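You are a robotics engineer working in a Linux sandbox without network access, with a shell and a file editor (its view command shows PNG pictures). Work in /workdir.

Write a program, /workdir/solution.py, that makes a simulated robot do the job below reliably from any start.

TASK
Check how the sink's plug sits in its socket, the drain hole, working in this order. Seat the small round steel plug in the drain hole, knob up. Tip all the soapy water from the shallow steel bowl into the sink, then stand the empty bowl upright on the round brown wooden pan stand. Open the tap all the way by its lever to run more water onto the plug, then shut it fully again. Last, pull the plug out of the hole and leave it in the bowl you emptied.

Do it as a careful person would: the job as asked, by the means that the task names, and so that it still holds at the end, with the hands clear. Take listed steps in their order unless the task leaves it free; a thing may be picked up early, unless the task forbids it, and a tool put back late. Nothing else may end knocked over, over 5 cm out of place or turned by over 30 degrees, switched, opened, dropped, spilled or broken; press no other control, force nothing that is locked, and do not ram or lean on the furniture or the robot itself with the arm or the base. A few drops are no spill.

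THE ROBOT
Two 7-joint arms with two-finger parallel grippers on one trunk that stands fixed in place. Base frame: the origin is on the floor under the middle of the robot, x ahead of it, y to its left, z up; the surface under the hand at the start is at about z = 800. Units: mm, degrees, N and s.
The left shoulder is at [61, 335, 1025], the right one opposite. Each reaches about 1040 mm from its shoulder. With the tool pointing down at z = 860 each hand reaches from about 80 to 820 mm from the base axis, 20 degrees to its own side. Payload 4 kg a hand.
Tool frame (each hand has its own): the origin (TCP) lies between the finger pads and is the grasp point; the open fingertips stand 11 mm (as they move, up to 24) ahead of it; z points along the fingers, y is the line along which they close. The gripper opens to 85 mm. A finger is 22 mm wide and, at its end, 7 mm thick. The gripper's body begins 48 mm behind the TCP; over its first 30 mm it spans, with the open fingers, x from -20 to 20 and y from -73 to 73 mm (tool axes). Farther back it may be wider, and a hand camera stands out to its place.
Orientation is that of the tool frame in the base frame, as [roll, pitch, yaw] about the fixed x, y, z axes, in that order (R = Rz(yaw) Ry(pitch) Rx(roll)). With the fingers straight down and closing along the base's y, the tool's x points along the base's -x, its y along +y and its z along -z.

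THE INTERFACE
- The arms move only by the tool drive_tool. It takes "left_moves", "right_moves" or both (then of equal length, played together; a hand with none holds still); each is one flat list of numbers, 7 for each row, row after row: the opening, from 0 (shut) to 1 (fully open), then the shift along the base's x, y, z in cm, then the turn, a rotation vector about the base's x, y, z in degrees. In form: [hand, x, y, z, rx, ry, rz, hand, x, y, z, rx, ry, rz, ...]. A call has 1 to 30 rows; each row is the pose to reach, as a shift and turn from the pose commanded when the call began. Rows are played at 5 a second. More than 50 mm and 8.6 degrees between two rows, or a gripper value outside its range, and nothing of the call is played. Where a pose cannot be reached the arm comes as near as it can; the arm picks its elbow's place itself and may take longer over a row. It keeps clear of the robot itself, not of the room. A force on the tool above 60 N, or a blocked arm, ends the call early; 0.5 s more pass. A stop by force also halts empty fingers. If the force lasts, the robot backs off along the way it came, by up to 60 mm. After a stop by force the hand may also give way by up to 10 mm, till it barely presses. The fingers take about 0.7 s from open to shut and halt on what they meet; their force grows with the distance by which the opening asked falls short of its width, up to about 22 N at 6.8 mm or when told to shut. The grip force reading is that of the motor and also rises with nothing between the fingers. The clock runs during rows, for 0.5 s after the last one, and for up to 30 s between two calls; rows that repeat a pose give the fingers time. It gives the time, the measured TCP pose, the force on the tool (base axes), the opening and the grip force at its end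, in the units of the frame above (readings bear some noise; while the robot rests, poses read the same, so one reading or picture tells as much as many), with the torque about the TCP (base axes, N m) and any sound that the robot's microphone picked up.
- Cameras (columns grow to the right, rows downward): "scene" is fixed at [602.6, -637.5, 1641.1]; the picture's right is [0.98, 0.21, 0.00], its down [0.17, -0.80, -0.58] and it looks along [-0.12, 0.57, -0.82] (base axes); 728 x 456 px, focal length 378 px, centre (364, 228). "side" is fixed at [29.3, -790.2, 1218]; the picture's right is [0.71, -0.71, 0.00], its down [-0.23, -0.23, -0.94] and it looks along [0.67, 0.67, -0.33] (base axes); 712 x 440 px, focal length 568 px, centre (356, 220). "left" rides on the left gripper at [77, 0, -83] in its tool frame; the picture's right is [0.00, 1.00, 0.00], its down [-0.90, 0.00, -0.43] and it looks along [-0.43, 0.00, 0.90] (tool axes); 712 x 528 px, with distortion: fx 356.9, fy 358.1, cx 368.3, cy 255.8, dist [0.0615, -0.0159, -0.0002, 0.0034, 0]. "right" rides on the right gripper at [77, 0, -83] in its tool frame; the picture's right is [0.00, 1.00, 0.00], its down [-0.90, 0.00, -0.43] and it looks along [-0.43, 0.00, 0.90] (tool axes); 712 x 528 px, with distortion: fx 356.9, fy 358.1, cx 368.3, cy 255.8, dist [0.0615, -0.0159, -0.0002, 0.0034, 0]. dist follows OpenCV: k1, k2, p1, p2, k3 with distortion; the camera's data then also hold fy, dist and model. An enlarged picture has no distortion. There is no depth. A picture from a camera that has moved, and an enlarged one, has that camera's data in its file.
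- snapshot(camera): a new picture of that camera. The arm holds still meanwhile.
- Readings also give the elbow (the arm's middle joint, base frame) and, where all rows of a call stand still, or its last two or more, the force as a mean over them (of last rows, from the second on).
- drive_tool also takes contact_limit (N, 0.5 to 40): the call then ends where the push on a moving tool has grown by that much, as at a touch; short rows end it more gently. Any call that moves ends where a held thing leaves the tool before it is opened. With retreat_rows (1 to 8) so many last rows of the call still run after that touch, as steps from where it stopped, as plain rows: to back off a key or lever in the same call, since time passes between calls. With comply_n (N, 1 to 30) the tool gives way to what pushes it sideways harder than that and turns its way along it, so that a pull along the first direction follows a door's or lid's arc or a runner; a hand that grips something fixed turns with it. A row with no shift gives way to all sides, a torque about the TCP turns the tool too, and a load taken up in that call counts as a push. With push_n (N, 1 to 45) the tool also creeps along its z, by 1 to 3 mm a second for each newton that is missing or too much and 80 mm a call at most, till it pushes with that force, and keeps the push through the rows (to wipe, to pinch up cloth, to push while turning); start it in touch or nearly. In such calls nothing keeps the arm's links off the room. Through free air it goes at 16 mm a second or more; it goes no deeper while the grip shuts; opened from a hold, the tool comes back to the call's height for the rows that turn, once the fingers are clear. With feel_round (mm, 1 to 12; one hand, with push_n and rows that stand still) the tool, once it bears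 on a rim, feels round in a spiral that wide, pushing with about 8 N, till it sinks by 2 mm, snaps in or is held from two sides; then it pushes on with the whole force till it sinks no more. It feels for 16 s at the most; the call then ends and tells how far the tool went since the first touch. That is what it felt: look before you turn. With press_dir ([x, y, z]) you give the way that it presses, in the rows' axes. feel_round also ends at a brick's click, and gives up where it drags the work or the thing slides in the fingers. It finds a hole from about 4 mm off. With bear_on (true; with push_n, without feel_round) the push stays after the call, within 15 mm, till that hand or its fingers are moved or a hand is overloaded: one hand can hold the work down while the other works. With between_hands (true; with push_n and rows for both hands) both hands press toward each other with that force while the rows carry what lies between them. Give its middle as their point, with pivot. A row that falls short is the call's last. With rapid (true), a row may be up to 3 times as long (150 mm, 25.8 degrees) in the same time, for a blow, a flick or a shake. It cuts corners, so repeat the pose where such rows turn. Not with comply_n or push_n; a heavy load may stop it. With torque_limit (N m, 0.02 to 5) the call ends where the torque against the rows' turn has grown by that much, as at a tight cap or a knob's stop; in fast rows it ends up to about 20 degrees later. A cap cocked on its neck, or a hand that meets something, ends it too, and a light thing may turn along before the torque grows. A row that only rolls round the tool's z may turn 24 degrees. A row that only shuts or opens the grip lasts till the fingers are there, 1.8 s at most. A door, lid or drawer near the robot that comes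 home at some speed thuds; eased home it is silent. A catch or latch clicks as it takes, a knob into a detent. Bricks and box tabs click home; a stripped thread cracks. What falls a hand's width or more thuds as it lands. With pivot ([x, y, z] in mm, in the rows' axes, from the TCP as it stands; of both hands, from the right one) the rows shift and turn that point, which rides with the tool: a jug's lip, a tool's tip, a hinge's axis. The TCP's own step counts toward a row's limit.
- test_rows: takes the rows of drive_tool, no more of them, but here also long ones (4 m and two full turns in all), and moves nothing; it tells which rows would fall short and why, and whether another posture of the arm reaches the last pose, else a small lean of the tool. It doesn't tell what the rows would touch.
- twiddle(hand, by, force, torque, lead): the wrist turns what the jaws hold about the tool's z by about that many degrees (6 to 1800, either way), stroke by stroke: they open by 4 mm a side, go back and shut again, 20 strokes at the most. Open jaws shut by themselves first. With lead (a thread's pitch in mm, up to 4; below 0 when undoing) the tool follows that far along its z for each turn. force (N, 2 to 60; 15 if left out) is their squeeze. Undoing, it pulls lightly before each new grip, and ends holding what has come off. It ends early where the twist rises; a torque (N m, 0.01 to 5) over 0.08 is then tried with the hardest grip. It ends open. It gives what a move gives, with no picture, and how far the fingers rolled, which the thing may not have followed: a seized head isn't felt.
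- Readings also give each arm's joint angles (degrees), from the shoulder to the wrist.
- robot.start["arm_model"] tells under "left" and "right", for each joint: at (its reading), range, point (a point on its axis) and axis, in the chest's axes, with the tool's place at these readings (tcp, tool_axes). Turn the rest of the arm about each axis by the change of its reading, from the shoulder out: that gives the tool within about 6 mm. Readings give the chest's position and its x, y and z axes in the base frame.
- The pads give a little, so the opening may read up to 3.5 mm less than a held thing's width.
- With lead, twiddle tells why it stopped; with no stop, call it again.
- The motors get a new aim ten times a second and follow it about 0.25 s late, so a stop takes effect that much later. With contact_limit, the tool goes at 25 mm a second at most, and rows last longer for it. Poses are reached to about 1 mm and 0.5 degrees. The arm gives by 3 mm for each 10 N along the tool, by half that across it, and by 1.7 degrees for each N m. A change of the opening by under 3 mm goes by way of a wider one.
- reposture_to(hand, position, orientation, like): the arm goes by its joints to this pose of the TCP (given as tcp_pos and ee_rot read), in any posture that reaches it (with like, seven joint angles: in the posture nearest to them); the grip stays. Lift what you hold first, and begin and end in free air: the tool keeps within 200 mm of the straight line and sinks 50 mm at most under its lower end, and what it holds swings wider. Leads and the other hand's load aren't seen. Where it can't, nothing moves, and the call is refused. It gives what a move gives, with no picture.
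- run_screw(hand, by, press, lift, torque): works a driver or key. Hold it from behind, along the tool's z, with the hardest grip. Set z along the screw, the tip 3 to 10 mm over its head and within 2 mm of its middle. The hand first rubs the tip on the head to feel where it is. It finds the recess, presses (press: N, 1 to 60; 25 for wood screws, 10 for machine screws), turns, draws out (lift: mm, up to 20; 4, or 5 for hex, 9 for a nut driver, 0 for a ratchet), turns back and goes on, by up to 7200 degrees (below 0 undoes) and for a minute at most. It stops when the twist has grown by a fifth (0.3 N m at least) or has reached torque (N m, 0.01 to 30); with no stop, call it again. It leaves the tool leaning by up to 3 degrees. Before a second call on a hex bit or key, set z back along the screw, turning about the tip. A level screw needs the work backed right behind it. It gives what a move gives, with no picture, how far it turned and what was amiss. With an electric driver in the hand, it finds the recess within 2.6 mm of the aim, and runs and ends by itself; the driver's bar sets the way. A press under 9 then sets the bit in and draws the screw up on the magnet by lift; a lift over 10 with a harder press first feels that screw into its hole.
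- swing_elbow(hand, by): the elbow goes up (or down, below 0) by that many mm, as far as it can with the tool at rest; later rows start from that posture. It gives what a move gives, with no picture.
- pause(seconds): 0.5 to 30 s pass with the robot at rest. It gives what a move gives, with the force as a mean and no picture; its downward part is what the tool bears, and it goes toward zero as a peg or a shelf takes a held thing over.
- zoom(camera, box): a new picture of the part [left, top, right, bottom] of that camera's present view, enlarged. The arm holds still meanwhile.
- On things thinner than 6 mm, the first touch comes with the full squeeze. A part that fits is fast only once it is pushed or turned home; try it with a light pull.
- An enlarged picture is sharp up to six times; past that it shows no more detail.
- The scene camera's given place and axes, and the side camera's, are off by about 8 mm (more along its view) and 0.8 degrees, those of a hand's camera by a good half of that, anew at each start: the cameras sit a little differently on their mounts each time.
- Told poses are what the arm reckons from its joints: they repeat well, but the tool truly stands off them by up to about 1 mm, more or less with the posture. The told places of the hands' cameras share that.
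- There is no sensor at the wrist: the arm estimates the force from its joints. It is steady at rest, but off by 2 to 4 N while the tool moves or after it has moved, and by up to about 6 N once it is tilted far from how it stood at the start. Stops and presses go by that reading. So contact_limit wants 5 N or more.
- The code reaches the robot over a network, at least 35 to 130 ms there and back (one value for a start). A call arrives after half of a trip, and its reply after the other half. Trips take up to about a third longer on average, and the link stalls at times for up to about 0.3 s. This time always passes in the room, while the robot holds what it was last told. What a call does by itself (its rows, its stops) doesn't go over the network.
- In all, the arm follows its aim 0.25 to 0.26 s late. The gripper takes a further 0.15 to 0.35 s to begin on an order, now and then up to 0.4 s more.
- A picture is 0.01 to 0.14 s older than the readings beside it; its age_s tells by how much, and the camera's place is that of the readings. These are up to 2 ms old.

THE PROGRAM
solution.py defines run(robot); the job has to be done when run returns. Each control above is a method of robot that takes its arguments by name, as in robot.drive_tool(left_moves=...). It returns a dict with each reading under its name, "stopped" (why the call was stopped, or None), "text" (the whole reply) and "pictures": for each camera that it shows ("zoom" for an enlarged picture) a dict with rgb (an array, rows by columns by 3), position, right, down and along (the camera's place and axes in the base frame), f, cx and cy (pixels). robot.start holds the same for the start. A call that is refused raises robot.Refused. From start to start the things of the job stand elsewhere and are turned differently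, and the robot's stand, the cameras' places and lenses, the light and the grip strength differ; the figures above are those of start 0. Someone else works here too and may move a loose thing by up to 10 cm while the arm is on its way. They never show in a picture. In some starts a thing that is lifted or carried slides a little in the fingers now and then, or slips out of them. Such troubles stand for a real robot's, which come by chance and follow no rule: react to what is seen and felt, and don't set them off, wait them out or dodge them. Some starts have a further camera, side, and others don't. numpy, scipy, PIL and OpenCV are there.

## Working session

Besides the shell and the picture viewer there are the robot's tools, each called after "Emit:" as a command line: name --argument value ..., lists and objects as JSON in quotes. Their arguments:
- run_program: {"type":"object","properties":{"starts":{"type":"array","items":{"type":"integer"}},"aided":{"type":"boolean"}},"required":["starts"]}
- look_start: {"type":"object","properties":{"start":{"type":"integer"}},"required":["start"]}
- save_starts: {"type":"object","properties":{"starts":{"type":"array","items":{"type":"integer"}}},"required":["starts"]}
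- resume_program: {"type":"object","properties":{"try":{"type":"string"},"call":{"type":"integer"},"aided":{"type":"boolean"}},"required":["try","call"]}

Start 0 reads:
clock: 0.0
left_tcp_pos: [443.3, 122.8, 1133.0]
left_ee_rot: [180.0, 0.0, 180.0]
left_wrist_force: [0.0, 0.0, 0.0]
left_moment: [0.0, 0.0, 0.0]
left_grip_width: 85.3
left_finger_force: 0.0
left_joint angles: [10.3, 19.0, -27.3, 69.7, 8.6, 93.3, 144.1]
left_elbow: [193.0, 312.1, 1424.0]
right_tcp_pos: [429.0, -331.9, 1106.1]
right_ee_rot: [179.7, 0.0, -179.6]
right_wrist_force: [0.0, 0.0, 0.0]
right_moment: [0.0, 0.0, 0.0]
right_grip_width: 85.3
right_finger_force: 0.0
right_joint angles: [121.0, -37.4, 76.9, 88.7, 36.6, 98.8, 139.7]
right_elbow: [198.1, -540.0, 1363.0]
chest position: [-0.0, -0.1, 1024.5]
chest axes: [[1.0, -0.0002, 0.0], [0.0002, 1.0, 0.0], [0.0, 0.0, 1.0]]
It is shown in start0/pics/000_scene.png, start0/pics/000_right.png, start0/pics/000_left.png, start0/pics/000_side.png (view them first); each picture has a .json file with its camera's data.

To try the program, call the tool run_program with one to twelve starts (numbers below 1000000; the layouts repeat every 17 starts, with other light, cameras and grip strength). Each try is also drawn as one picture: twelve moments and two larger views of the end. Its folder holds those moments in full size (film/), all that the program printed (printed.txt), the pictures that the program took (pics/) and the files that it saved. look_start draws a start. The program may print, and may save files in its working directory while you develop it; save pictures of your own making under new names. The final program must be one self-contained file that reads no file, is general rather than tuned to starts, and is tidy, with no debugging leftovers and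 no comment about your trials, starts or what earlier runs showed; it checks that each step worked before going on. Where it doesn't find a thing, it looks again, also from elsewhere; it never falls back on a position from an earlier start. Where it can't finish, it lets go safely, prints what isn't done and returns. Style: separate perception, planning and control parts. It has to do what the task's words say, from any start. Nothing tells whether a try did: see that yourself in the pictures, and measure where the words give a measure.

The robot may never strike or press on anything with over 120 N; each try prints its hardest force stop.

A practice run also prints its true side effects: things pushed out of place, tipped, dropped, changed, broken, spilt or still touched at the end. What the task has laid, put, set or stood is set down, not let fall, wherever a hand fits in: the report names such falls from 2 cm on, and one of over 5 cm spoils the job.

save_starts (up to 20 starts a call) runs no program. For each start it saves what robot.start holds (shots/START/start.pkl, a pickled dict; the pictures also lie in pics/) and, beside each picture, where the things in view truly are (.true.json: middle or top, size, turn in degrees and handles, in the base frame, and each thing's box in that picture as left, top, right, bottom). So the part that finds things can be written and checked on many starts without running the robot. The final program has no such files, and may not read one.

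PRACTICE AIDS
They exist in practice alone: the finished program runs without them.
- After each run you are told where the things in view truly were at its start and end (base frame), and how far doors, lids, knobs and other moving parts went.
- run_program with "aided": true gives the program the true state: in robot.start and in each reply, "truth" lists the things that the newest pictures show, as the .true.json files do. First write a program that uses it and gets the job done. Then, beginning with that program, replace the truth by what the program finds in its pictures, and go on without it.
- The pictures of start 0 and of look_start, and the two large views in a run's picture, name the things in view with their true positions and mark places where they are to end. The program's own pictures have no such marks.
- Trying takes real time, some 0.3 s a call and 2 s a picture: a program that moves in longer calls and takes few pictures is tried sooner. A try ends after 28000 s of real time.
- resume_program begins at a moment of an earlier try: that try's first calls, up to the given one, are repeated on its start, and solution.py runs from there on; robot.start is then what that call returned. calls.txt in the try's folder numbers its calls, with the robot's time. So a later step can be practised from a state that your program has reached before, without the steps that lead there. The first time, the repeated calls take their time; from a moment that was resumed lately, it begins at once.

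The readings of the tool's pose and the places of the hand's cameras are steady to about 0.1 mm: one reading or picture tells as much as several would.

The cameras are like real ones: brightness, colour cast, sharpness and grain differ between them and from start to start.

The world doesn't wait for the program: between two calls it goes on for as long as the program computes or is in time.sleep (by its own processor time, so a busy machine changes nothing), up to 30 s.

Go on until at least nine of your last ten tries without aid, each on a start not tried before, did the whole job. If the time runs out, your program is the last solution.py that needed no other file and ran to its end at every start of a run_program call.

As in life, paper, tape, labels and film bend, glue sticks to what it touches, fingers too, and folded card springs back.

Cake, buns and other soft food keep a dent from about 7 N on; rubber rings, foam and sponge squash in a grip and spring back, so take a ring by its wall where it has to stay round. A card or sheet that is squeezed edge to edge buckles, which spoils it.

```bash
cd /workdir; ls -laR . | head -50; for f in start0/pics/*.json; do echo $f; cat $f; echo; done; nproc; free -g; python3 -V; pip list 2>/dev/null
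```

```text
.:
total 16
drwxr-xr-x  4 agent agent 4096 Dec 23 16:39 .
drwxr-xr-x 22 root  root  4096 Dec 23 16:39 ..
drwxr-xr-x  2 agent agent 4096 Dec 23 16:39 pics
drwxr-xr-x  3 agent agent 4096 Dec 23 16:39 start0

./pics:
total 8
drwxr-xr-x 2 agent agent 4096 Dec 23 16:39 .
drwxr-xr-x 4 agent agent 4096 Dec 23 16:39 ..

./start0:
total 12
drwxr-xr-x 3 agent agent 4096 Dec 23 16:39 .
drwxr-xr-x 4 agent agent 4096 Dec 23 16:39 ..
drwxr-xr-x 2 agent agent 4096 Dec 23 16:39 pics

./start0/pics:
total 1556
drwxr-xr-x 2 agent agent   4096 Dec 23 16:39 .
drwxr-xr-x 3 agent agent   4096 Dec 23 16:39 ..
-rw-r--r-- 1 agent agent    273 Jan  1  1970 000_left.json
-rw-r--r-- 1 agent agent 383751 Jan  1  1970 000_left.png
-rw-r--r-- 1 agent agent    272 Jan  1  1970 000_right.json
-rw-r--r-- 1 agent agent 366033 Jan  1  1970 000_right.png
-rw-r--r-- 1 agent agent    195 Jan  1  1970 000_scene.json
-rw-r--r-- 1 agent agent 401223 Jan  1  1970 000_scene.png
-rw-r--r-- 1 agent agent    196 Jan  1  1970 000_side.json
-rw-r--r-- 1 agent agent 412804 Jan  1  1970 000_side.png
start0/pics/000_left.json
{"position": [366.4, 123.0, 1216.1], "right": [0.0007, 1.0, 0.0001], "down": [0.9025, -0.0006, 0.4306], "along": [0.4306, -0.0002, -0.9025], "f": 356.9, "cx": 368.3, "cy": 255.8, "fy": 358.1, "dist": [0.0615, -0.0159, -0.0002, 0.0034, 0], "model": "radial", "age_s": 0.023}
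start0/pics/000_right.json
{"position": [353.1, -332.8, 1189.3], "right": [-0.0058, 1.0, 0.004], "down": [0.9026, 0.0035, 0.4305], "along": [0.4304, 0.0061, -0.9026], "f": 356.9, "cx": 368.3, "cy": 255.8, "fy": 358.1, "dist": [0.0615, -0.0159, -0.0002, 0.0034, 0], "model": "radial", "age_s": 0.043}
start0/pics/000_scene.json
{"position": [602.6, -637.5, 1641.1], "right": [0.9772, 0.2123, 0.0], "down": [0.1731, -0.7969, -0.5788], "along": [-0.1229, 0.5656, -0.8155], "f": 378.5, "cx": 364.0, "cy": 228.0, "age_s": 0.02}
start0/pics/000_side.json
{"position": [29.3, -790.2, 1218.0], "right": [0.7051, -0.7091, 0.0], "down": [-0.2336, -0.2324, -0.9442], "along": [0.6695, 0.6658, -0.3295], "f": 567.9, "cx": 356.0, "cy": 220.0, "age_s": 0.043}
2
               total        used        free      shared  buff/cache   available
Mem:               3           0           3           0           0           3
Swap:              0           0           0
Python 3.13.15
```

View /workdir/start0/pics/000_scene.png

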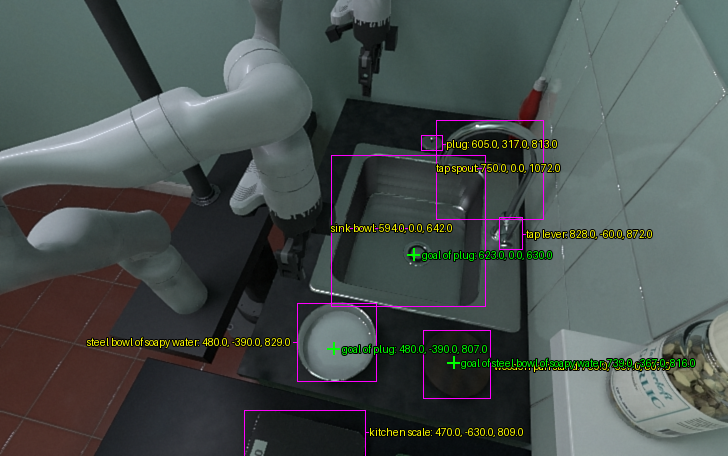

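View /workdir/start0/pics/000_right.png

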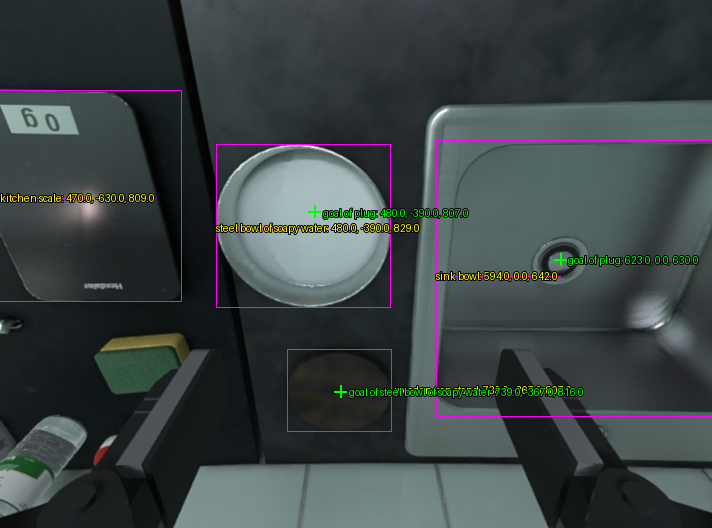

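View /workdir/start0/pics/000_left.png

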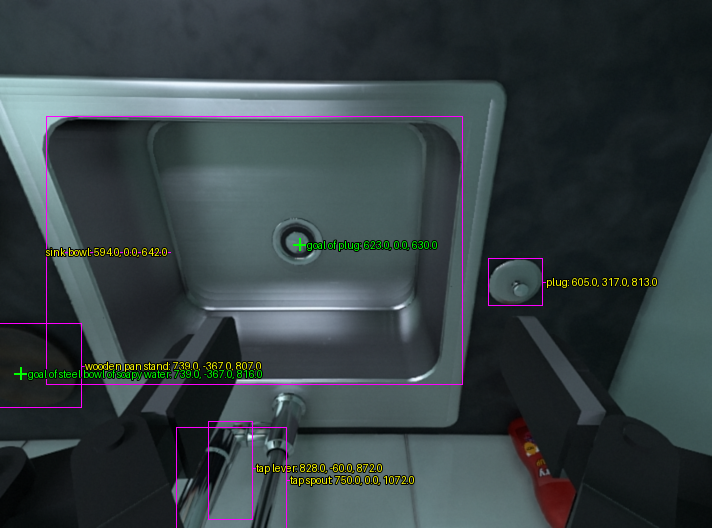

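View /workdir/start0/pics/000_side.png

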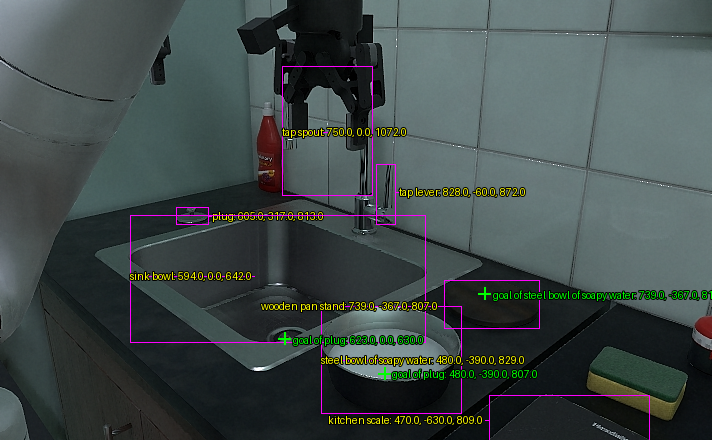

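Emit:
save_starts --starts '[0,1,2,3,4,5,6,7,8,9,10,11,12,13,14,15,16]'

```text
shots/0: start.pkl, pics/000_scene.true.json, pics/000_right.true.json, pics/000_left.true.json, pics/000_side.true.json
shots/1: start.pkl, pics/000_scene.true.json, pics/000_right.true.json, pics/000_left.true.json, pics/000_side.true.json
shots/2: start.pkl, pics/000_scene.true.json, pics/000_right.true.json, pics/000_left.true.json, pics/000_side.true.json
shots/3: start.pkl, pics/000_scene.true.json, pics/000_right.true.json, pics/000_left.true.json, pics/000_side.true.json
shots/4: start.pkl, pics/000_scene.true.json, pics/000_right.true.json, pics/000_left.true.json, pics/000_side.true.json
shots/5: start.pkl, pics/000_scene.true.json, pics/000_right.true.json, pics/000_left.true.json, pics/000_side.true.json
shots/6: start.pkl, pics/000_scene.true.json, pics/000_right.true.json, pics/000_left.true.json, pics/000_side.true.json
shots/7: start.pkl, pics/000_scene.true.json, pics/000_right.true.json, pics/000_left.true.json, pics/000_side.true.json
shots/8: start.pkl, pics/000_scene.true.json, pics/000_right.true.json, pics/000_left.true.json, pics/000_side.true.json
shots/9: start.pkl, pics/000_scene.true.json, pics/000_right.true.json, pics/000_left.true.json, pics/000_side.true.json
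shots/10: start.pkl, pics/000_scene.true.json, pics/000_right.true.json, pics/000_left.true.json, pics/000_side.true.json
shots/11: start.pkl, pics/000_scene.true.json, pics/000_right.true.json, pics/000_left.true.json, pics/000_side.true.json
shots/12: start.pkl, pics/000_scene.true.json, pics/000_right.true.json, pics/000_left.true.json, pics/000_side.true.json
shots/13: start.pkl, pics/000_scene.true.json, pics/000_right.true.json, pics/000_left.true.json, pics/000_side.true.json
shots/14: start.pkl, pics/000_scene.true.json, pics/000_right.true.json, pics/000_left.true.json, pics/000_side.true.json
shots/15: start.pkl, pics/000_scene.true.json, pics/000_right.true.json, pics/000_left.true.json, pics/000_side.true.json
shots/16: start.pkl, pics/000_scene.true.json, pics/000_right.true.json, pics/000_left.true.json, pics/000_side.true.json
```

```bash
cd /workdir; ls shots/0 shots/0/pics; for f in shots/0/pics/*.true.json; do echo $f; cat $f; echo; done; python3 -c "
import pickle
s=pickle.load(open('shots/0/start.pkl','rb'))
for k,v in s.items():
    if k=='pictures':
        for c,p in v.items(): print(c,{a:(b if a!='rgb' else b.shape) for a,b in p.items()})
    else: print(k,repr(v))
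"; python3 -c "
import numpy, scipy, cv2, PIL; print(numpy.__version__, scipy.__version__, cv2.__version__, PIL.__version__)
import importlib
for m in ['matplotlib','sklearn','torch','skimage','numba','mujoco']:
    try: importlib.import_module(m); print(m,'ok')
    except Exception as e: print(m,'no')
"; which gcc g++ cc
```

```text
shots/0:
pics
start.pkl

shots/0/pics:
000_left.json
000_left.png
000_left.true.json
000_right.json
000_right.png
000_right.true.json
000_scene.json
000_scene.png
000_scene.true.json
000_side.json
000_side.png
000_side.true.json
shots/0/pics/000_left.true.json
{"time_s": 0.0, "things": [{"name": "plug", "centre": [605.0, 317.0, 813.0], "size": [68.0, 68.0, 27.0], "yaw": -127.0, "tilt": 0, "foot_top_z": [800.0, 827.0], "handles": [[605.0, 317.0, 822.0]], "box": [488, 258, 542, 305]}, {"name": "kitchen sink plug hole", "top": [623.0, 0.0, 630.0], "size": [24.0, 24.0], "yaw": -90.0}, {"name": "steel bowl of soapy water", "centre": [480.0, -390.0, 829.0], "size": [164.0, 164.0, 59.0], "yaw": 43.0, "tilt": 0, "foot_top_z": [800.0, 859.0]}, {"name": "sink bowl", "centre": [594.0, 0.0, 642.0], "size": [468.0, 381.0, 316.0], "yaw": -90.0, "tilt": 0, "foot_top_z": [484.0, 800.0], "box": [46, 116, 462, 384]}, {"name": "wooden pan stand", "centre": [739.0, -367.0, 807.0], "size": [144.0, 144.0, 13.0], "yaw": 80.0, "tilt": 0, "foot_top_z": [800.0, 813.0], "box": [-6, 323, 81, 407]}, {"name": "tap lever", "centre": [828.0, -60.0, 872.0], "handles": [[828.0, -65.0, 938.0]], "moves": "turns", "axis": [0.0, -1.0, 0.0], "pivot": [828.0, -46.0, 852.0], "now": 0.0, "shut_open": [0.0, 40.0], "box": [208, 421, 252, 519]}, {"name": "tap spout", "centre": [750.0, 0.0, 1072.0], "handles": [[638.0, 0.0, 1035.0]], "moves": "turns", "axis": [0.0, 0.0, 1.0], "pivot":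 [828.0, 0.0, 892.0], "now": 0.0, "shut_open": [0.0, 60.0], "box": [176, 427, 286, 532]}, {"name": "kitchen scale", "centre": [470.0, -630.0, 809.0], "size": [170.0, 220.0, 18.0], "yaw": -90.0, "tilt": 0, "foot_top_z": [800.0, 818.0]}]}
shots/0/pics/000_right.true.json
{"time_s": 0.0, "things": [{"name": "plug", "centre": [605.0, 317.0, 813.0], "size": [68.0, 68.0, 27.0], "yaw": -127.0, "tilt": 0, "foot_top_z": [800.0, 827.0], "handles": [[605.0, 317.0, 822.0]]}, {"name": "kitchen sink plug hole", "top": [623.0, 0.0, 630.0], "size": [24.0, 24.0], "yaw": -90.0}, {"name": "steel bowl of soapy water", "centre": [480.0, -390.0, 829.0], "size": [164.0, 164.0, 59.0], "yaw": 43.0, "tilt": 0, "foot_top_z": [800.0, 859.0], "box": [216, 144, 390, 307]}, {"name": "sink bowl", "centre": [594.0, 0.0, 642.0], "size": [468.0, 381.0, 316.0], "yaw": -90.0, "tilt": 0, "foot_top_z": [484.0, 800.0], "box": [436, 140, 751, 416]}, {"name": "wooden pan stand", "centre": [739.0, -367.0, 807.0], "size": [144.0, 144.0, 13.0], "yaw": 80.0, "tilt": 0, "foot_top_z": [800.0, 813.0], "box": [287, 349, 391, 431]}, {"name": "tap lever", "centre": [828.0, -60.0, 872.0], "handles": [[828.0, -65.0, 938.0]], "moves": "turns", "axis": [0.0, -1.0, 0.0], "pivot": [828.0, -46.0, 852.0], "now": 0.0, "shut_open": [0.0, 40.0]}, {"name": "tap spout", "centre": [750.0, 0.0, 1072.0], "handles": [[638.0, 0.0, 1035.0]], "moves": "turns", "axis": [0.0, 0.0, 1.0], "pivot": [828.0, 0.0, 892.0], "now": 0.0, "shut_open": [0.0, 60.0]}, {"name": "kitchen scale", "centre": [470.0, -630.0, 809.0], "size": [170.0, 220.0, 18.0], "yaw": -90.0, "tilt": 0, "foot_top_z": [800.0, 818.0], "box": [-6, 90, 181, 301]}]}
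shots/0/pics/000_scene.true.json
{"time_s": 0.0, "things": [{"name": "plug", "centre": [605.0, 317.0, 813.0], "size": [68.0, 68.0, 27.0], "yaw": -127.0, "tilt": 0, "foot_top_z": [800.0, 827.0], "handles": [[605.0, 317.0, 822.0]], "box": [421, 135, 442, 150]}, {"name": "kitchen sink plug hole", "top": [623.0, 0.0, 630.0], "size": [24.0, 24.0], "yaw": -90.0}, {"name": "steel bowl of soapy water", "centre": [480.0, -390.0, 829.0], "size": [164.0, 164.0, 59.0], "yaw": 43.0, "tilt": 0, "foot_top_z": [800.0, 859.0], "box": [297, 303, 376, 381]}, {"name": "sink bowl", "centre": [594.0, 0.0, 642.0], "size": [468.0, 381.0, 316.0], "yaw": -90.0, "tilt": 0, "foot_top_z": [484.0, 800.0], "box": [331, 155, 485, 306]}, {"name": "wooden pan stand", "centre": [739.0, -367.0, 807.0], "size": [144.0, 144.0, 13.0], "yaw": 80.0, "tilt": 0, "foot_top_z": [800.0, 813.0], "box": [423, 330, 490, 398]}, {"name": "tap lever", "centre": [828.0, -60.0, 872.0], "handles": [[828.0, -65.0, 938.0]], "moves": "turns", "axis": [0.0, -1.0, 0.0], "pivot": [828.0, -46.0, 852.0], "now": 0.0, "shut_open": [0.0, 40.0], "box": [499, 217, 522, 249]}, {"name": "tap spout", "centre": [750.0, 0.0, 1072.0], "handles": [[638.0, 0.0, 1035.0]], "moves": "turns", "axis": [0.0, 0.0, 1.0], "pivot": [828.0, 0.0, 892.0], "now": 0.0, "shut_open": [0.0, 60.0], "box": [436, 120, 543, 219]}, {"name": "kitchen scale", "centre": [470.0, -630.0, 809.0], "size": [170.0, 220.0, 18.0], "yaw": -90.0, "tilt": 0, "foot_top_z": [800.0, 818.0], "box": [244, 410, 365, 456]}]}
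shots/0/pics/000_side.true.json
{"time_s": 0.0, "things": [{"name": "plug", "centre": [605.0, 317.0, 813.0], "size": [68.0, 68.0, 27.0], "yaw": -127.0, "tilt": 0, "foot_top_z": [800.0, 827.0], "handles": [[605.0, 317.0, 822.0]], "box": [176, 207, 208, 224]}, {"name": "kitchen sink plug hole", "top": [623.0, 0.0, 630.0], "size": [24.0, 24.0], "yaw": -90.0}, {"name": "steel bowl of soapy water", "centre": [480.0, -390.0, 829.0], "size": [164.0, 164.0, 59.0], "yaw": 43.0, "tilt": 0, "foot_top_z": [800.0, 859.0], "box": [321, 306, 461, 413]}, {"name": "sink bowl", "centre": [594.0, 0.0, 642.0], "size": [468.0, 381.0, 316.0], "yaw": -90.0, "tilt": 0, "foot_top_z": [484.0, 800.0], "box": [130, 215, 425, 342]}, {"name": "wooden pan stand", "centre": [739.0, -367.0, 807.0], "size": [144.0, 144.0, 13.0], "yaw": 80.0, "tilt": 0, "foot_top_z": [800.0, 813.0], "box": [444, 280, 539, 328]}, {"name": "tap lever", "centre": [828.0, -60.0, 872.0], "handles": [[828.0, -65.0, 938.0]], "moves": "turns", "axis": [0.0, -1.0, 0.0], "pivot": [828.0, -46.0, 852.0], "now": 0.0, "shut_open": [0.0, 40.0], "box": [376, 164, 395, 224]}, {"name": "tap spout", "centre": [750.0, 0.0, 1072.0], "handles": [[638.0, 0.0, 1035.0]], "moves": "turns", "axis": [0.0, 0.0, 1.0], "pivot": [828.0, 0.0, 892.0], "now": 0.0, "shut_open": [0.0, 60.0], "box": [282, 66, 372, 195]}, {"name": "kitchen scale", "centre": [470.0, -630.0, 809.0], "size": [170.0, 220.0, 18.0], "yaw": -90.0, "tilt": 0, "foot_top_z": [800.0, 818.0], "box": [489, 395, 649, 440]}]}
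stopped None
text 'clock: 0.0\nleft_tcp_pos: [443.3, 122.8, 1133.0]\nleft_ee_rot: [180.0, 0.0, 180.0]\nleft_wrist_force: [0.0, 0.0, 0.0]\nleft_moment: [0.0, 0.0, 0.0]\nleft_grip_width: 85.3\nleft_finger_force: 0.0\nleft_joint angles: [10.3, 19.0, -27.3, 69.7, 8.6, 93.3, 144.1]\nleft_elbow: [193.0, 312.1, 1424.0]\nright_tcp_pos: [429.0, -331.9, 1106.1]\nright_ee_rot: [179.7, 0.0, -179.6]\nright_wrist_force: [0.0, 0.0, 0.0]\nright_moment: [0.0, 0.0, 0.0]\nright_grip_width: 85.3\nright_finger_force: 0.0\nright_joint angles: [121.0, -37.4, 76.9, 88.7, 36.6, 98.8, 139.7]\nright_elbow: [198.1, -540.0, 1363.0]\nchest position: [-0.0, -0.1, 1024.5]\nchest axes: [[1.0, -0.0002, 0.0], [0.0002, 1.0, 0.0], [0.0, 0.0, 1.0]]'
clock 0.0
left_tcp_pos [443.3, 122.8, 1133.0]
left_ee_rot [180.0, 0.0, 180.0]
left_wrist_force [0.0, 0.0, 0.0]
left_moment [0.0, 0.0, 0.0]
left_grip_width 85.3
left_finger_force 0.0
left_joint angles [10.3, 19.0, -27.3, 69.7, 8.6, 93.3, 144.1]
left_elbow [193.0, 312.1, 1424.0]
right_tcp_pos [429.0, -331.9, 1106.1]
right_ee_rot [179.7, 0.0, -179.6]
right_wrist_force [0.0, 0.0, 0.0]
right_moment [0.0, 0.0, 0.0]
right_grip_width 85.3
right_finger_force 0.0
right_joint angles [121.0, -37.4, 76.9, 88.7, 36.6, 98.8, 139.7]
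right_elbow [198.1, -540.0, 1363.0]
chest position [-0.0, -0.1, 1024.5]
chest axes [[1.0, -0.0002, 0.0], [0.0002, 1.0, 0.0], [0.0, 0.0, 1.0]]
scene {'position': array([ 602.6, -637.5, 1641.1]), 'right': array([0.9772, 0.2123, 0.    ]), 'down': array([ 0.1731, -0.7969, -0.5788]), 'along': array([-0.1229,  0.5656, -0.8155]), 'f': 378.5, 'cx': 364.0, 'cy': 228.0, 'age_s': 0.02, 'rgb': (456, 728, 3)}
right {'position': array([ 353.1, -332.8, 1189.3]), 'right': array([-0.0058,  1.    ,  0.004 ]), 'down': array([0.9026, 0.0035, 0.4305]), 'along': array([ 0.4304,  0.0061, -0.9026]), 'f': 356.9, 'cx': 368.3, 'cy': 255.8, 'fy': 358.1, 'dist': array([ 0.0615, -0.0159, -0.0002,  0.0034,  0.    ]), 'model': 'radial', 'age_s': 0.043, 'rgb': (528, 712, 3)}
left {'position': array([ 366.4,  123. , 1216.1]), 'right': array([7.e-04, 1.e+00, 1.e-04]), 'down': array([ 9.025e-01, -6.000e-04,  4.306e-01]), 'along': array([ 4.306e-01, -2.000e-04, -9.025e-01]), 'f': 356.9, 'cx': 368.3, 'cy': 255.8, 'fy': 358.1, 'dist': array([ 0.0615, -0.0159, -0.0002,  0.0034,  0.    ]), 'model': 'radial', 'age_s': 0.023, 'rgb': (528, 712, 3)}
side {'position': array([  29.3, -790.2, 1218. ]), 'right': array([ 0.7051, -0.7091,  0.    ]), 'down': array([-0.2336, -0.2324, -0.9442]), 'along': array([ 0.6695,  0.6658, -0.3295]), 'f': 567.9, 'cx': 356.0, 'cy': 220.0, 'age_s': 0.043, 'rgb': (440, 712, 3)}
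arm_model {'left': {'at': [10.35, 18.97, -27.25, 69.73, 8.59, 93.3, 144.13], 'range': [[-175.0, 175.0], [-126.0, 126.0], [-175.0, 175.0], [2.0, 145.0], [-175.0, 175.0], [-117.0, 117.0], [-175.0, 175.0]], 'point': [[60.0, 330.0, -128.4], [61.0, 335.3, 0.0], [129.4, 329.3, 199.0], [192.9, 311.9, 398.9], [357.9, 185.0, 411.6], [443.6, 123.0, 417.6], [443.4, 123.0, 250.1]], 'axis': [[0.0, 0.0, -1.0], [0.1796, 0.9837, 0.0], [0.3198, -0.0584, 0.9457], [0.5857, 0.7968, -0.1489], [0.8095, -0.5844, 0.0566], [0.5854, 0.8108, 0.0003], [-0.0006, 0.0008, -1.0]], 'slides': [False, False, False, False, False, False, False], 'tcp': [443.3, 123.1, 108.1], 'tool_axes': [[-1.0, -0.0006, 0.0006], [-0.0006, 1.0, 0.0008], [-0.0006, 0.0008, -1.0]]}, 'right': {'at': [121.02, -37.41, 76.89, 88.7, 36.57, 98.83, 139.67], 'range': [[-175.0, 175.0], [-126.0, 126.0], [-175.0, 175.0], [2.0, 145.0], [-175.0, 175.0], [-117.0, 117.0], [-175.0, 175.0]], 'point': [[60.0, -330.0, -128.4], [64.6, -327.2, 0.0], [135.9, -433.5, 167.1], [198.0, -539.5, 338.0], [350.3, -401.8, 374.2], [429.5, -333.4, 390.7], [429.3, -332.5, 223.3]], 'axis': [[0.0, 0.0, 1.0], [-0.857, -0.5153, 0.0], [-0.3131, 0.5207, -0.7943], [-0.5931, 0.546, 0.5917], [-0.7487, -0.6443, -0.1559], [-0.6528, 0.7575, 0.004], [0.0007, -0.0046, 1.0]], 'slides': [False, False, False, False, False, False, False], 'tcp': [429.2, -331.8, 81.2], 'tool_axes': [[-1.0, -0.0073, 0.0007], [-0.0073, 1.0, 0.0046], [-0.0007, 0.0046, -1.0]]}}
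2.3.5 1.16.1 4.12.0 12.3.0
matplotlib no
sklearn no
torch no
skimage no
numba no
mujoco okwhich: no gcc in (/usr/local/sbin:/usr/local/bin:/usr/sbin:/usr/bin:/sbin:/bin)
which: no g++ in (/usr/local/sbin:/usr/local/bin:/usr/sbin:/usr/bin:/sbin:/bin)
which: no cc in (/usr/local/sbin:/usr/local/bin:/usr/sbin:/usr/bin:/sbin:/bin)
```

```bash
cd /workdir; mkdir -p dev view; cat > dev/common.py <<'EOF'
import pickle, json, glob, os, numpy as np, cv2
def load(n):
    s=pickle.load(open(f'/workdir/shots/{n}/start.pkl','rb'))
    t={}
    for f in glob.glob(f'/workdir/shots/{n}/pics/*.true.json'):
        for th in json.load(open(f))['things']:
            t.setdefault(th['name'],th)
    return s,t
def sheet(ims,cols,path,scale=1.0,labels=None):
    ims=[cv2.resize(i,None,fx=scale,fy=scale,interpolation=cv2.INTER_AREA if scale<1 else cv2.INTER_CUBIC) for i in ims]
    h=max(i.shape[0] for i in ims); w=max(i.shape[1] for i in ims)
    rows=(len(ims)+cols-1)//cols
    out=np.zeros((rows*h,cols*w,3),np.uint8)
    for k,i in enumerate(ims):
        if i.ndim==2: i=np.dstack([i]*3)
        i=np.ascontiguousarray(i)
        if labels: cv2.putText(i,str(labels[k]),(4,16),0,0.55,(255,255,0),2)
        out[k//cols*h:k//cols*h+i.shape[0],k%cols*w:k%cols*w+i.shape[1]]=i
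    cv2.imwrite(path,out[:,:,::-1])
EOF
cd dev; python3 -c "
from common import *
for n in range(17):
    s,t=load(n)
    print('==',n,list(s['pictures']),s['left_tcp_pos'],s['left_ee_rot'],s['right_tcp_pos'],s['right_ee_rot'],s['chest position'])
    for k,v in t.items():
        print('   ',k,{a:b for a,b in v.items() if a not in('name','box','moves','tilt','now','foot_top_z')})
" | sed 's/\.0//g' | sed "s/'//g"
```

```text
== 0 [scene, right, left, side] [443.3, 122.8, 1133] [180, 0, 180] [429, -331.9, 1106.1] [179.7, 0, -179.6] [-0, -0.1, 1024.5]
    plug {centre: [605, 317, 813], size: [68, 68, 27], yaw: -127, handles: [[605, 317, 822]]}
    kitchen sink plug hole {top: [623, 0, 630], size: [24, 24], yaw: -90}
    steel bowl of soapy water {centre: [480, -390, 829], size: [164, 164, 59], yaw: 43}
    sink bowl {centre: [594, 0, 642], size: [468, 381, 316], yaw: -90}
    wooden pan stand {centre: [739, -367, 807], size: [144, 144, 13], yaw: 80}
    tap lever {centre: [828, -60, 872], handles: [[828, -65, 938]], axis: [0, -1, 0], pivot: [828, -46, 852], shut_open: [0, 40]}
    tap spout {centre: [750, 0, 1072], handles: [[638, 0, 1035]], axis: [0, 0, 1], pivot: [828, 0, 892], shut_open: [0, 60]}
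    kitchen scale {centre: [470, -630, 809], size: [170, 220, 18], yaw: -90}
== 1 [scene, right, left, side] [443.4, 120.1, 1122] [-180, -0.1, 180] [399.2, -228.5, 1139] [-180, 0.1, 179.9] [-0.2, -0.2, 1024.8]
    plug {centre: [295, 402, 813], size: [68, 68, 27], yaw: -4, handles: [[295, 402, 822]]}
    kitchen sink plug hole {top: [573, 0, 630], size: [24, 24], yaw: -90}
    steel bowl of soapy water {centre: [331, -368, 829], size: [164, 164, 59], yaw: 125}
    sink bowl {centre: [544, 0, 642], size: [468, 381, 316], yaw: -90}
    wooden pan stand {centre: [684, -406, 807], size: [144, 144, 13], yaw: 11}
    tap lever {centre: [778, -60, 872], handles: [[778, -65, 938]], axis: [0, -1, 0], pivot: [778, -46, 852], shut_open: [0, 40]}
    tap spout {centre: [700, 0, 1072], handles: [[588, 0, 1035]], axis: [0, 0, 1], pivot: [778, 0, 892], shut_open: [0, 60]}
== 2 [scene, right, left, side] [441.7, 128.2, 1087.8] [-180, 0, 180] [384.6, -252.1, 1132.3] [180, 0, 180] [0, -0.1, 1025]
    plug {centre: [445, 420, 813], size: [68, 68, 27], yaw: -86, handles: [[445, 420, 822]]}
    kitchen sink plug hole {top: [623, 0, 630], size: [24, 24], yaw: -90}
    steel bowl of soapy water {centre: [528, -359, 829], size: [164, 164, 59], yaw: -102}
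    sink bowl {centre: [594, 0, 642], size: [468, 381, 316], yaw: -90}
    wooden pan stand {centre: [825, -363, 807], size: [144, 144, 13], yaw: -169}
    tap lever {centre: [828, -60, 872], handles: [[828, -65, 938]], axis: [0, -1, 0], pivot: [828, -46, 852], shut_open: [0, 40]}
    tap spout {centre: [750, 0, 1072], handles: [[638, 0, 1035]], axis: [0, 0, 1], pivot: [828, 0, 892], shut_open: [0, 60]}
== 3 [scene, right, left, side] [454.7, 69.7, 1113.9] [-180, 0, 180] [371.1, -272.1, 1157.8] [179.9, 0.1, 180] [-0.1, 0.1, 1024.7]
    plug {centre: [461, 455, 813], size: [68, 68, 27], yaw: 117, handles: [[461, 455, 822]]}
    kitchen sink plug hole {top: [723, 0, 630], size: [24, 24], yaw: -90}
    steel bowl of soapy water {centre: [486, -415, 829], size: [164, 164, 59], yaw: 95}
    sink bowl {centre: [694, 0, 642], size: [468, 381, 316], yaw: -90}
    wooden pan stand {centre: [704, -412, 807], size: [144, 144, 13], yaw: -126}
    tap lever {centre: [928, -60, 872], handles: [[928, -65, 938]], axis: [0, -1, 0], pivot: [928, -46, 852], shut_open: [0, 40]}
    tap spout {centre: [850, 0, 1072], handles: [[738, 0, 1035]], axis: [0, 0, 1], pivot: [928, 0, 892], shut_open: [0, 60]}
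== 4 [scene, right, left, side] [433.3, 153.6, 1108.4] [180, 0, 179.9] [374.7, -267.6, 1137.5] [179.9, 0, 179.8] [-0.1, -0.1, 1024.9]
    plug {centre: [523, 457, 813], size: [68, 68, 27], yaw: -101, handles: [[523, 457, 822]]}
    kitchen sink plug hole {top: [723, 0, 630], size: [24, 24], yaw: -90}
    steel bowl of soapy water {centre: [609, -400, 829], size: [164, 164, 59], yaw: -93}
    sink bowl {centre: [694, 0, 642], size: [468, 381, 316], yaw: -90}
    wooden pan stand {centre: [867, -385, 807], size: [144, 144, 13], yaw: -69}
    tap lever {centre: [928, -60, 872], handles: [[928, -65, 938]], axis: [0, -1, 0], pivot: [928, -46, 852], shut_open: [0, 40]}
    tap spout {centre: [850, 0, 1072], handles: [[738, 0, 1035]], axis: [0, 0, 1], pivot: [928, 0, 892], shut_open: [0, 60]}
== 5 [scene, right, left, side] [364.5, 92.5, 1172.6] [-180, 0, -180] [389.2, -244.8, 1164.3] [180, 0, 180] [0.1, -0, 1024.7]
    plug {centre: [610, 327, 813], size: [68, 68, 27], yaw: 8, handles: [[610, 327, 822]]}
    kitchen sink plug hole {top: [573, 0, 630], size: [24, 24], yaw: -90}
    steel bowl of soapy water {centre: [352, -386, 829], size: [164, 164, 59], yaw: -168}
    sink bowl {centre: [544, 0, 642], size: [468, 381, 316], yaw: -90}
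    wooden pan stand {centre: [742, -361, 807], size: [144, 144, 13], yaw: -115}
    tap lever {centre: [778, -60, 872], handles: [[778, -65, 938]], axis: [0, -1, 0], pivot: [778, -46, 852], shut_open: [0, 40]}
    tap spout {centre: [700, 0, 1072], handles: [[588, 0, 1035]], axis: [0, 0, 1], pivot: [778, 0, 892], shut_open: [0, 60]}
== 6 [scene, right, left, side] [445.4, 113.8, 1098] [-180, 0, -180] [480.8, -252.9, 1081.4] [179.9, 0, 180] [-0, 0, 1024.6]
    plug {centre: [458, 310, 813], size: [68, 68, 27], yaw: -171, handles: [[458, 310, 822]]}
    kitchen sink plug hole {top: [673, 0, 630], size: [24, 24], yaw: -90}
    steel bowl of soapy water {centre: [450, -392, 829], size: [164, 164, 59], yaw: 113}
    sink bowl {centre: [644, 0, 642], size: [468, 381, 316], yaw: -90}
    wooden pan stand {centre: [808, -373, 807], size: [144, 144, 13], yaw: -71}
    tap lever {centre: [878, -60, 872], handles: [[878, -65, 938]], axis: [0, -1, 0], pivot: [878, -46, 852], shut_open: [0, 40]}
    tap spout {centre: [800, 0, 1072], handles: [[688, 0, 1035]], axis: [0, 0, 1], pivot: [878, 0, 892], shut_open: [0, 60]}
== 7 [scene, right, left, side] [364.3, 92.6, 1169.2] [180, 0, -180] [391.3, -240.2, 1165.9] [-180, 0.1, 180] [-0, 0.2, 1024.9]
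    plug {centre: [533, 316, 813], size: [68, 68, 27], yaw: 88, handles: [[533, 316, 822]]}
    kitchen sink plug hole {top: [623, 0, 630], size: [24, 24], yaw: -90}
    steel bowl of soapy water {centre: [480, -354, 829], size: [164, 164, 59], yaw: -91}
    sink bowl {centre: [594, 0, 642], size: [468, 381, 316], yaw: -90}
    wooden pan stand {centre: [809, -424, 807], size: [144, 144, 13], yaw: -69}
    tap lever {centre: [828, -60, 872], handles: [[828, -65, 938]], axis: [0, -1, 0], pivot: [828, -46, 852], shut_open: [0, 40]}
    tap spout {centre: [750, 0, 1072], handles: [[638, 0, 1035]], axis: [0, 0, 1], pivot: [828, 0, 892], shut_open: [0, 60]}
== 8 [scene, right, left, side] [367.4, 83.6, 1138.2] [179.9, 0.2, 180] [384, -253.3, 1131.6] [-180, 0, 179.9] [0, 0.1, 1024.9]
    plug {centre: [364, 405, 813], size: [68, 68, 27], yaw: 159, handles: [[364, 405, 822]]}
    kitchen sink plug hole {top: [673, 0, 630], size: [24, 24], yaw: -90}
    steel bowl of soapy water {centre: [440, -408, 829], size: [164, 164, 59], yaw: -113}
    sink bowl {centre: [644, 0, 642], size: [468, 381, 316], yaw: -90}
    wooden pan stand {centre: [669, -348, 807], size: [144, 144, 13], yaw: -41}
    tap lever {centre: [878, -60, 872], handles: [[878, -65, 938]], axis: [0, -1, 0], pivot: [878, -46, 852], shut_open: [0, 40]}
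    tap spout {centre: [800, 0, 1072], handles: [[688, 0, 1035]], axis: [0, 0, 1], pivot: [878, 0, 892], shut_open: [0, 60]}
== 9 [scene, right, left, side] [438, 139.4, 1138.5] [180, 0, -180] [450.1, -362.3, 1123.8] [180, 0.1, -180] [-0.1, -0.2, 1025]
    plug {centre: [457, 386, 813], size: [68, 68, 27], yaw: -2, handles: [[457, 386, 822]]}
    kitchen sink plug hole {top: [623, 0, 630], size: [24, 24], yaw: -90}
    steel bowl of soapy water {centre: [391, -397, 829], size: [164, 164, 59], yaw: -100}
    sink bowl {centre: [594, 0, 642], size: [468, 381, 316], yaw: -90}
    wooden pan stand {centre: [679, -416, 807], size: [144, 144, 13], yaw: -25}
    tap lever {centre: [828, -60, 872], handles: [[828, -65, 938]], axis: [0, -1, 0], pivot: [828, -46, 852], shut_open: [0, 40]}
    tap spout {centre: [750, 0, 1072], handles: [[638, 0, 1035]], axis: [0, 0, 1], pivot: [828, 0, 892], shut_open: [0, 60]}
    kitchen scale {centre: [470, -630, 809], size: [170, 220, 18], yaw: -90}
    washing-up liquid {centre: [711, 390, 912], size: [78, 50, 225], yaw: -90}
    kitchen scale tare button {centre: [384, -685, 819], handles: [[384, -685, 821]], axis: [0, 0, -1], shut_open: [0, 2]}
== 10 [scene, right, left, side] [438.1, 138.9, 1080.9] [180, 0, -180] [474.4, -265.5, 1085.4] [179.9, 0.1, 179.9] [0, 0, 1024.9]
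    plug {centre: [648, 378, 813], size: [68, 68, 27], yaw: 135, handles: [[648, 378, 822]]}
    kitchen sink plug hole {top: [623, 0, 630], size: [24, 24], yaw: -90}
    steel bowl of soapy water {centre: [467, -398, 829], size: [164, 164, 59], yaw: 10}
    sink bowl {centre: [594, 0, 642], size: [468, 381, 316], yaw: -90}
    wooden pan stand {centre: [706, -400, 807], size: [144, 144, 13], yaw: -11}
    tap lever {centre: [828, -60, 872], handles: [[828, -65, 938]], axis: [0, -1, 0], pivot: [828, -46, 852], shut_open: [0, 40]}
    tap spout {centre: [750, 0, 1072], handles: [[638, 0, 1035]], axis: [0, 0, 1], pivot: [828, 0, 892], shut_open: [0, 60]}
== 11 [scene, right, left, side] [442.5, 125.1, 1091.5] [-179.9, 0, -179.8] [442.7, -315, 1084.9] [180, 0.1, 179.9] [0.1, 0.1, 1024.6]
    plug {centre: [587, 414, 813], size: [68, 68, 27], yaw: -164, handles: [[587, 414, 822]]}
    kitchen sink plug hole {top: [573, 0, 630], size: [24, 24], yaw: -90}
    steel bowl of soapy water {centre: [389, -348, 829], size: [164, 164, 59], yaw: 68}
    sink bowl {centre: [544, 0, 642], size: [468, 381, 316], yaw: -90}
    wooden pan stand {centre: [686, -397, 807], size: [144, 144, 13], yaw: 82}
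    tap lever {centre: [778, -60, 872], handles: [[778, -65, 938]], axis: [0, -1, 0], pivot: [778, -46, 852], shut_open: [0, 40]}
    tap spout {centre: [700, 0, 1072], handles: [[588, 0, 1035]], axis: [0, 0, 1], pivot: [778, 0, 892], shut_open: [0, 60]}
    kitchen scale {centre: [420, -630, 809], size: [170, 220, 18], yaw: -90}
    sponge {centre: [625, -610, 816], corners: [[659, -652, 803], [651, -563, 803], [591, -568, 817], [599, -657, 829]], top_z: 832}
== 12 [scene, right, left, side] [453.5, 75.9, 1112.5] [180, 0, 180] [497.4, -381.6, 1084] [180, 0.1, 180] [-0, 0.1, 1024.6]
    plug {centre: [508, 304, 813], size: [68, 68, 27], yaw: -12, handles: [[508, 304, 822]]}
    kitchen sink plug hole {top: [623, 0, 630], size: [24, 24], yaw: -90}
    steel bowl of soapy water {centre: [441, -362, 829], size: [164, 164, 59], yaw: 9}
    sink bowl {centre: [594, 0, 642], size: [468, 381, 316], yaw: -90}
    wooden pan stand {centre: [682, -425, 807], size: [144, 144, 13], yaw: 7}
    tap lever {centre: [828, -60, 872], handles: [[828, -65, 938]], axis: [0, -1, 0], pivot: [828, -46, 852], shut_open: [0, 40]}
    tap spout {centre: [750, 0, 1072], handles: [[638, 0, 1035]], axis: [0, 0, 1], pivot: [828, 0, 892], shut_open: [0, 60]}
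    kitchen scale {centre: [470, -630, 809], size: [170, 220, 18], yaw: -90}
    sponge {centre: [675, -610, 816], corners: [[709, -652, 803], [701, -563, 803], [641, -568, 817], [649, -657, 829]], top_z: 832}
    kitchen scale tare button {centre: [384, -685, 819], handles: [[384, -685, 821]], axis: [0, 0, -1], shut_open: [0, 2]}
== 13 [scene, right, left, side] [449.3, 97.3, 1118.8] [180, 0, 180] [461.2, -289.3, 1087] [-180, 0.1, 179.8] [-0.1, -0.1, 1024.8]
    plug {centre: [621, 410, 813], size: [68, 68, 27], yaw: -129, handles: [[621, 410, 822]]}
    kitchen sink plug hole {top: [623, 0, 630], size: [24, 24], yaw: -90}
    steel bowl of soapy water {centre: [466, -361, 829], size: [164, 164, 59], yaw: 77}
    sink bowl {centre: [594, 0, 642], size: [468, 381, 316], yaw: -90}
    wooden pan stand {centre: [733, -393, 807], size: [144, 144, 13], yaw: -164}
    tap lever {centre: [828, -60, 872], handles: [[828, -65, 938]], axis: [0, -1, 0], pivot: [828, -46, 852], shut_open: [0, 40]}
    tap spout {centre: [750, 0, 1072], handles: [[638, 0, 1035]], axis: [0, 0, 1], pivot: [828, 0, 892], shut_open: [0, 60]}
    kitchen scale {centre: [470, -630, 809], size: [170, 220, 18], yaw: -90}
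== 14 [scene, right, left, side] [450.2, 96.5, 1109.6] [179.9, 0, -180] [464.1, -283.1, 1089.8] [179.9, 0, 179.9] [-0, 0, 1024.8]
    plug {centre: [423, 407, 813], size: [68, 68, 27], yaw: 6, handles: [[423, 407, 822]]}
    kitchen sink plug hole {top: [723, 0, 630], size: [24, 24], yaw: -90}
    steel bowl of soapy water {centre: [465, -361, 829], size: [164, 164, 59], yaw: -111}
    sink bowl {centre: [694, 0, 642], size: [468, 381, 316], yaw: -90}
    wooden pan stand {centre: [743, -348, 807], size: [144, 144, 13], yaw: 153}
    tap lever {centre: [928, -60, 872], handles: [[928, -65, 938]], axis: [0, -1, 0], pivot: [928, -46, 852], shut_open: [0, 40]}
    tap spout {centre: [850, 0, 1072], handles: [[738, 0, 1035]], axis: [0, 0, 1], pivot: [928, 0, 892], shut_open: [0, 60]}
== 15 [scene, right, left, side] [438.9, 135.8, 1122.6] [-180, 0, 180] [439, -320.5, 1073.9] [180, 0, 180] [-0, 0.1, 1024.9]
    plug {centre: [525, 388, 813], size: [68, 68, 27], yaw: 56, handles: [[525, 388, 822]]}
    kitchen sink plug hole {top: [673, 0, 630], size: [24, 24], yaw: -90}
    steel bowl of soapy water {centre: [438, -353, 829], size: [164, 164, 59], yaw: 44}
    sink bowl {centre: [644, 0, 642], size: [468, 381, 316], yaw: -90}
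    wooden pan stand {centre: [682, -381, 807], size: [144, 144, 13], yaw: -146}
    tap lever {centre: [878, -60, 872], handles: [[878, -65, 938]], axis: [0, -1, 0], pivot: [878, -46, 852], shut_open: [0, 40]}
    tap spout {centre: [800, 0, 1072], handles: [[688, 0, 1035]], axis: [0, 0, 1], pivot: [878, 0, 892], shut_open: [0, 60]}
    kitchen scale {centre: [520, -630, 809], size: [170, 220, 18], yaw: -90}
== 16 [scene, right, left, side] [371.5, 62, 1163.8] [-179.9, 0, 180] [407.2, -212.6, 1152.7] [179.9, 0.1, 179.9] [0, -0.1, 1024.8]
    plug {centre: [392, 357, 813], size: [68, 68, 27], yaw: 161, handles: [[392, 357, 822]]}
    kitchen sink plug hole {top: [623, 0, 630], size: [24, 24], yaw: -90}
    steel bowl of soapy water {centre: [411, -404, 829], size: [164, 164, 59], yaw: 169}
    sink bowl {centre: [594, 0, 642], size: [468, 381, 316], yaw: -90}
    wooden pan stand {centre: [747, -354, 807], size: [144, 144, 13], yaw: 152}
    tap lever {centre: [828, -60, 872], handles: [[828, -65, 938]], axis: [0, -1, 0], pivot: [828, -46, 852], shut_open: [0, 40]}
    tap spout {centre: [750, 0, 1072], handles: [[638, 0, 1035]], axis: [0, 0, 1], pivot: [828, 0, 892], shut_open: [0, 60]}
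```

```bash
cd /workdir/dev; python3 -c "
from common import *
S=[load(n)[0] for n in range(17)]
for c in ['scene','left','right','side']:
    sheet([s['pictures'][c]['rgb'] for s in S[1:]],4,f'../view/all_{c}.png',0.66,labels=range(1,17))
for s in S:
    print([(c,np.round(p['position']).tolist(),p['f'],p['rgb'].shape[:2]) for c,p in s['pictures'].items() if c!='left'])
"
```

```text
[('scene', [603.0, -638.0, 1641.0], 378.5, (456, 728)), ('right', [353.0, -333.0, 1189.0], 356.9, (528, 712)), ('side', [29.0, -790.0, 1218.0], 567.9, (440, 712))]
[('scene', [-178.0, -981.0, 1749.0], 626.4, (456, 728)), ('right', [323.0, -229.0, 1222.0], 356.9, (528, 712)), ('side', [542.0, -981.0, 1332.0], 494.9, (440, 712))]
[('scene', [666.0, -719.0, 1649.0], 422.9, (456, 728)), ('right', [309.0, -252.0, 1216.0], 356.9, (528, 712)), ('side', [-395.0, -954.0, 1253.0], 604.4, (440, 712))]
[('scene', [754.0, -648.0, 1748.0], 351.2, (456, 728)), ('right', [294.0, -273.0, 1241.0], 356.9, (528, 712)), ('side', [44.0, -1240.0, 1384.0], 604.4, (440, 712))]
[('scene', [607.0, -824.0, 1558.0], 444.3, (456, 728)), ('right', [297.0, -268.0, 1221.0], 356.9, (528, 712)), ('side', [-38.0, -1152.0, 1359.0], 604.4, (440, 712))]
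[('scene', [-154.0, -1031.0, 1581.0], 626.4, (456, 728)), ('right', [311.0, -245.0, 1248.0], 356.9, (528, 712)), ('side', [691.0, -971.0, 1217.0], 495.1, (440, 712))]
[('scene', [310.0, -833.0, 1526.0], 528.4, (456, 728)), ('right', [405.0, -253.0, 1165.0], 356.9, (528, 712)), ('side', [747.0, -1328.0, 1392.0], 604.4, (440, 712))]
[('scene', [404.0, -657.0, 1704.0], 490.1, (456, 728)), ('right', [314.0, -241.0, 1249.0], 356.9, (528, 712)), ('side', [-110.0, -775.0, 1139.0], 604.4, (440, 712))]
[('scene', [172.0, -1238.0, 1588.0], 626.4, (456, 728)), ('right', [306.0, -254.0, 1215.0], 356.9, (528, 712)), ('side', [644.0, -1082.0, 1071.0], 604.4, (440, 712))]
[('scene', [354.0, -891.0, 1435.0], 523.5, (456, 728)), ('right', [372.0, -362.0, 1207.0], 356.9, (528, 712)), ('side', [110.0, -1630.0, 1562.0], 604.4, (440, 712))]
[('scene', [484.0, -883.0, 1376.0], 467.5, (456, 728)), ('right', [398.0, -266.0, 1168.0], 356.9, (528, 712)), ('side', [60.0, -1256.0, 1096.0], 604.4, (440, 712))]
[('scene', [579.0, -800.0, 1520.0], 407.6, (456, 728)), ('right', [367.0, -315.0, 1168.0], 356.9, (528, 712)), ('side', [379.0, -1630.0, 1582.0], 604.4, (440, 712))]
[('scene', [-600.0, -1000.0, 1825.0], 626.4, (456, 728)), ('right', [421.0, -382.0, 1167.0], 356.9, (528, 712)), ('side', [722.0, -974.0, 1187.0], 486.5, (440, 712))]
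[('scene', [-183.0, -1115.0, 2074.0], 626.4, (456, 728)), ('right', [384.0, -289.0, 1170.0], 356.9, (528, 712)), ('side', [633.0, -973.0, 1179.0], 506.0, (440, 712))]
[('scene', [97.0, -910.0, 1879.0], 626.4, (456, 728)), ('right', [387.0, -282.0, 1173.0], 356.9, (528, 712)), ('side', [858.0, -1360.0, 1125.0], 604.4, (440, 712))]
[('scene', [690.0, -769.0, 1523.0], 378.1, (456, 728)), ('right', [361.0, -320.0, 1157.0], 356.9, (528, 712)), ('side', [54.0, -1190.0, 1328.0], 604.4, (440, 712))]
[('scene', [570.0, -896.0, 1493.0], 465.0, (456, 728)), ('right', [330.0, -212.0, 1236.0], 356.9, (528, 712)), ('side', [254.0, -1389.0, 1150.0], 604.4, (440, 712))]
```

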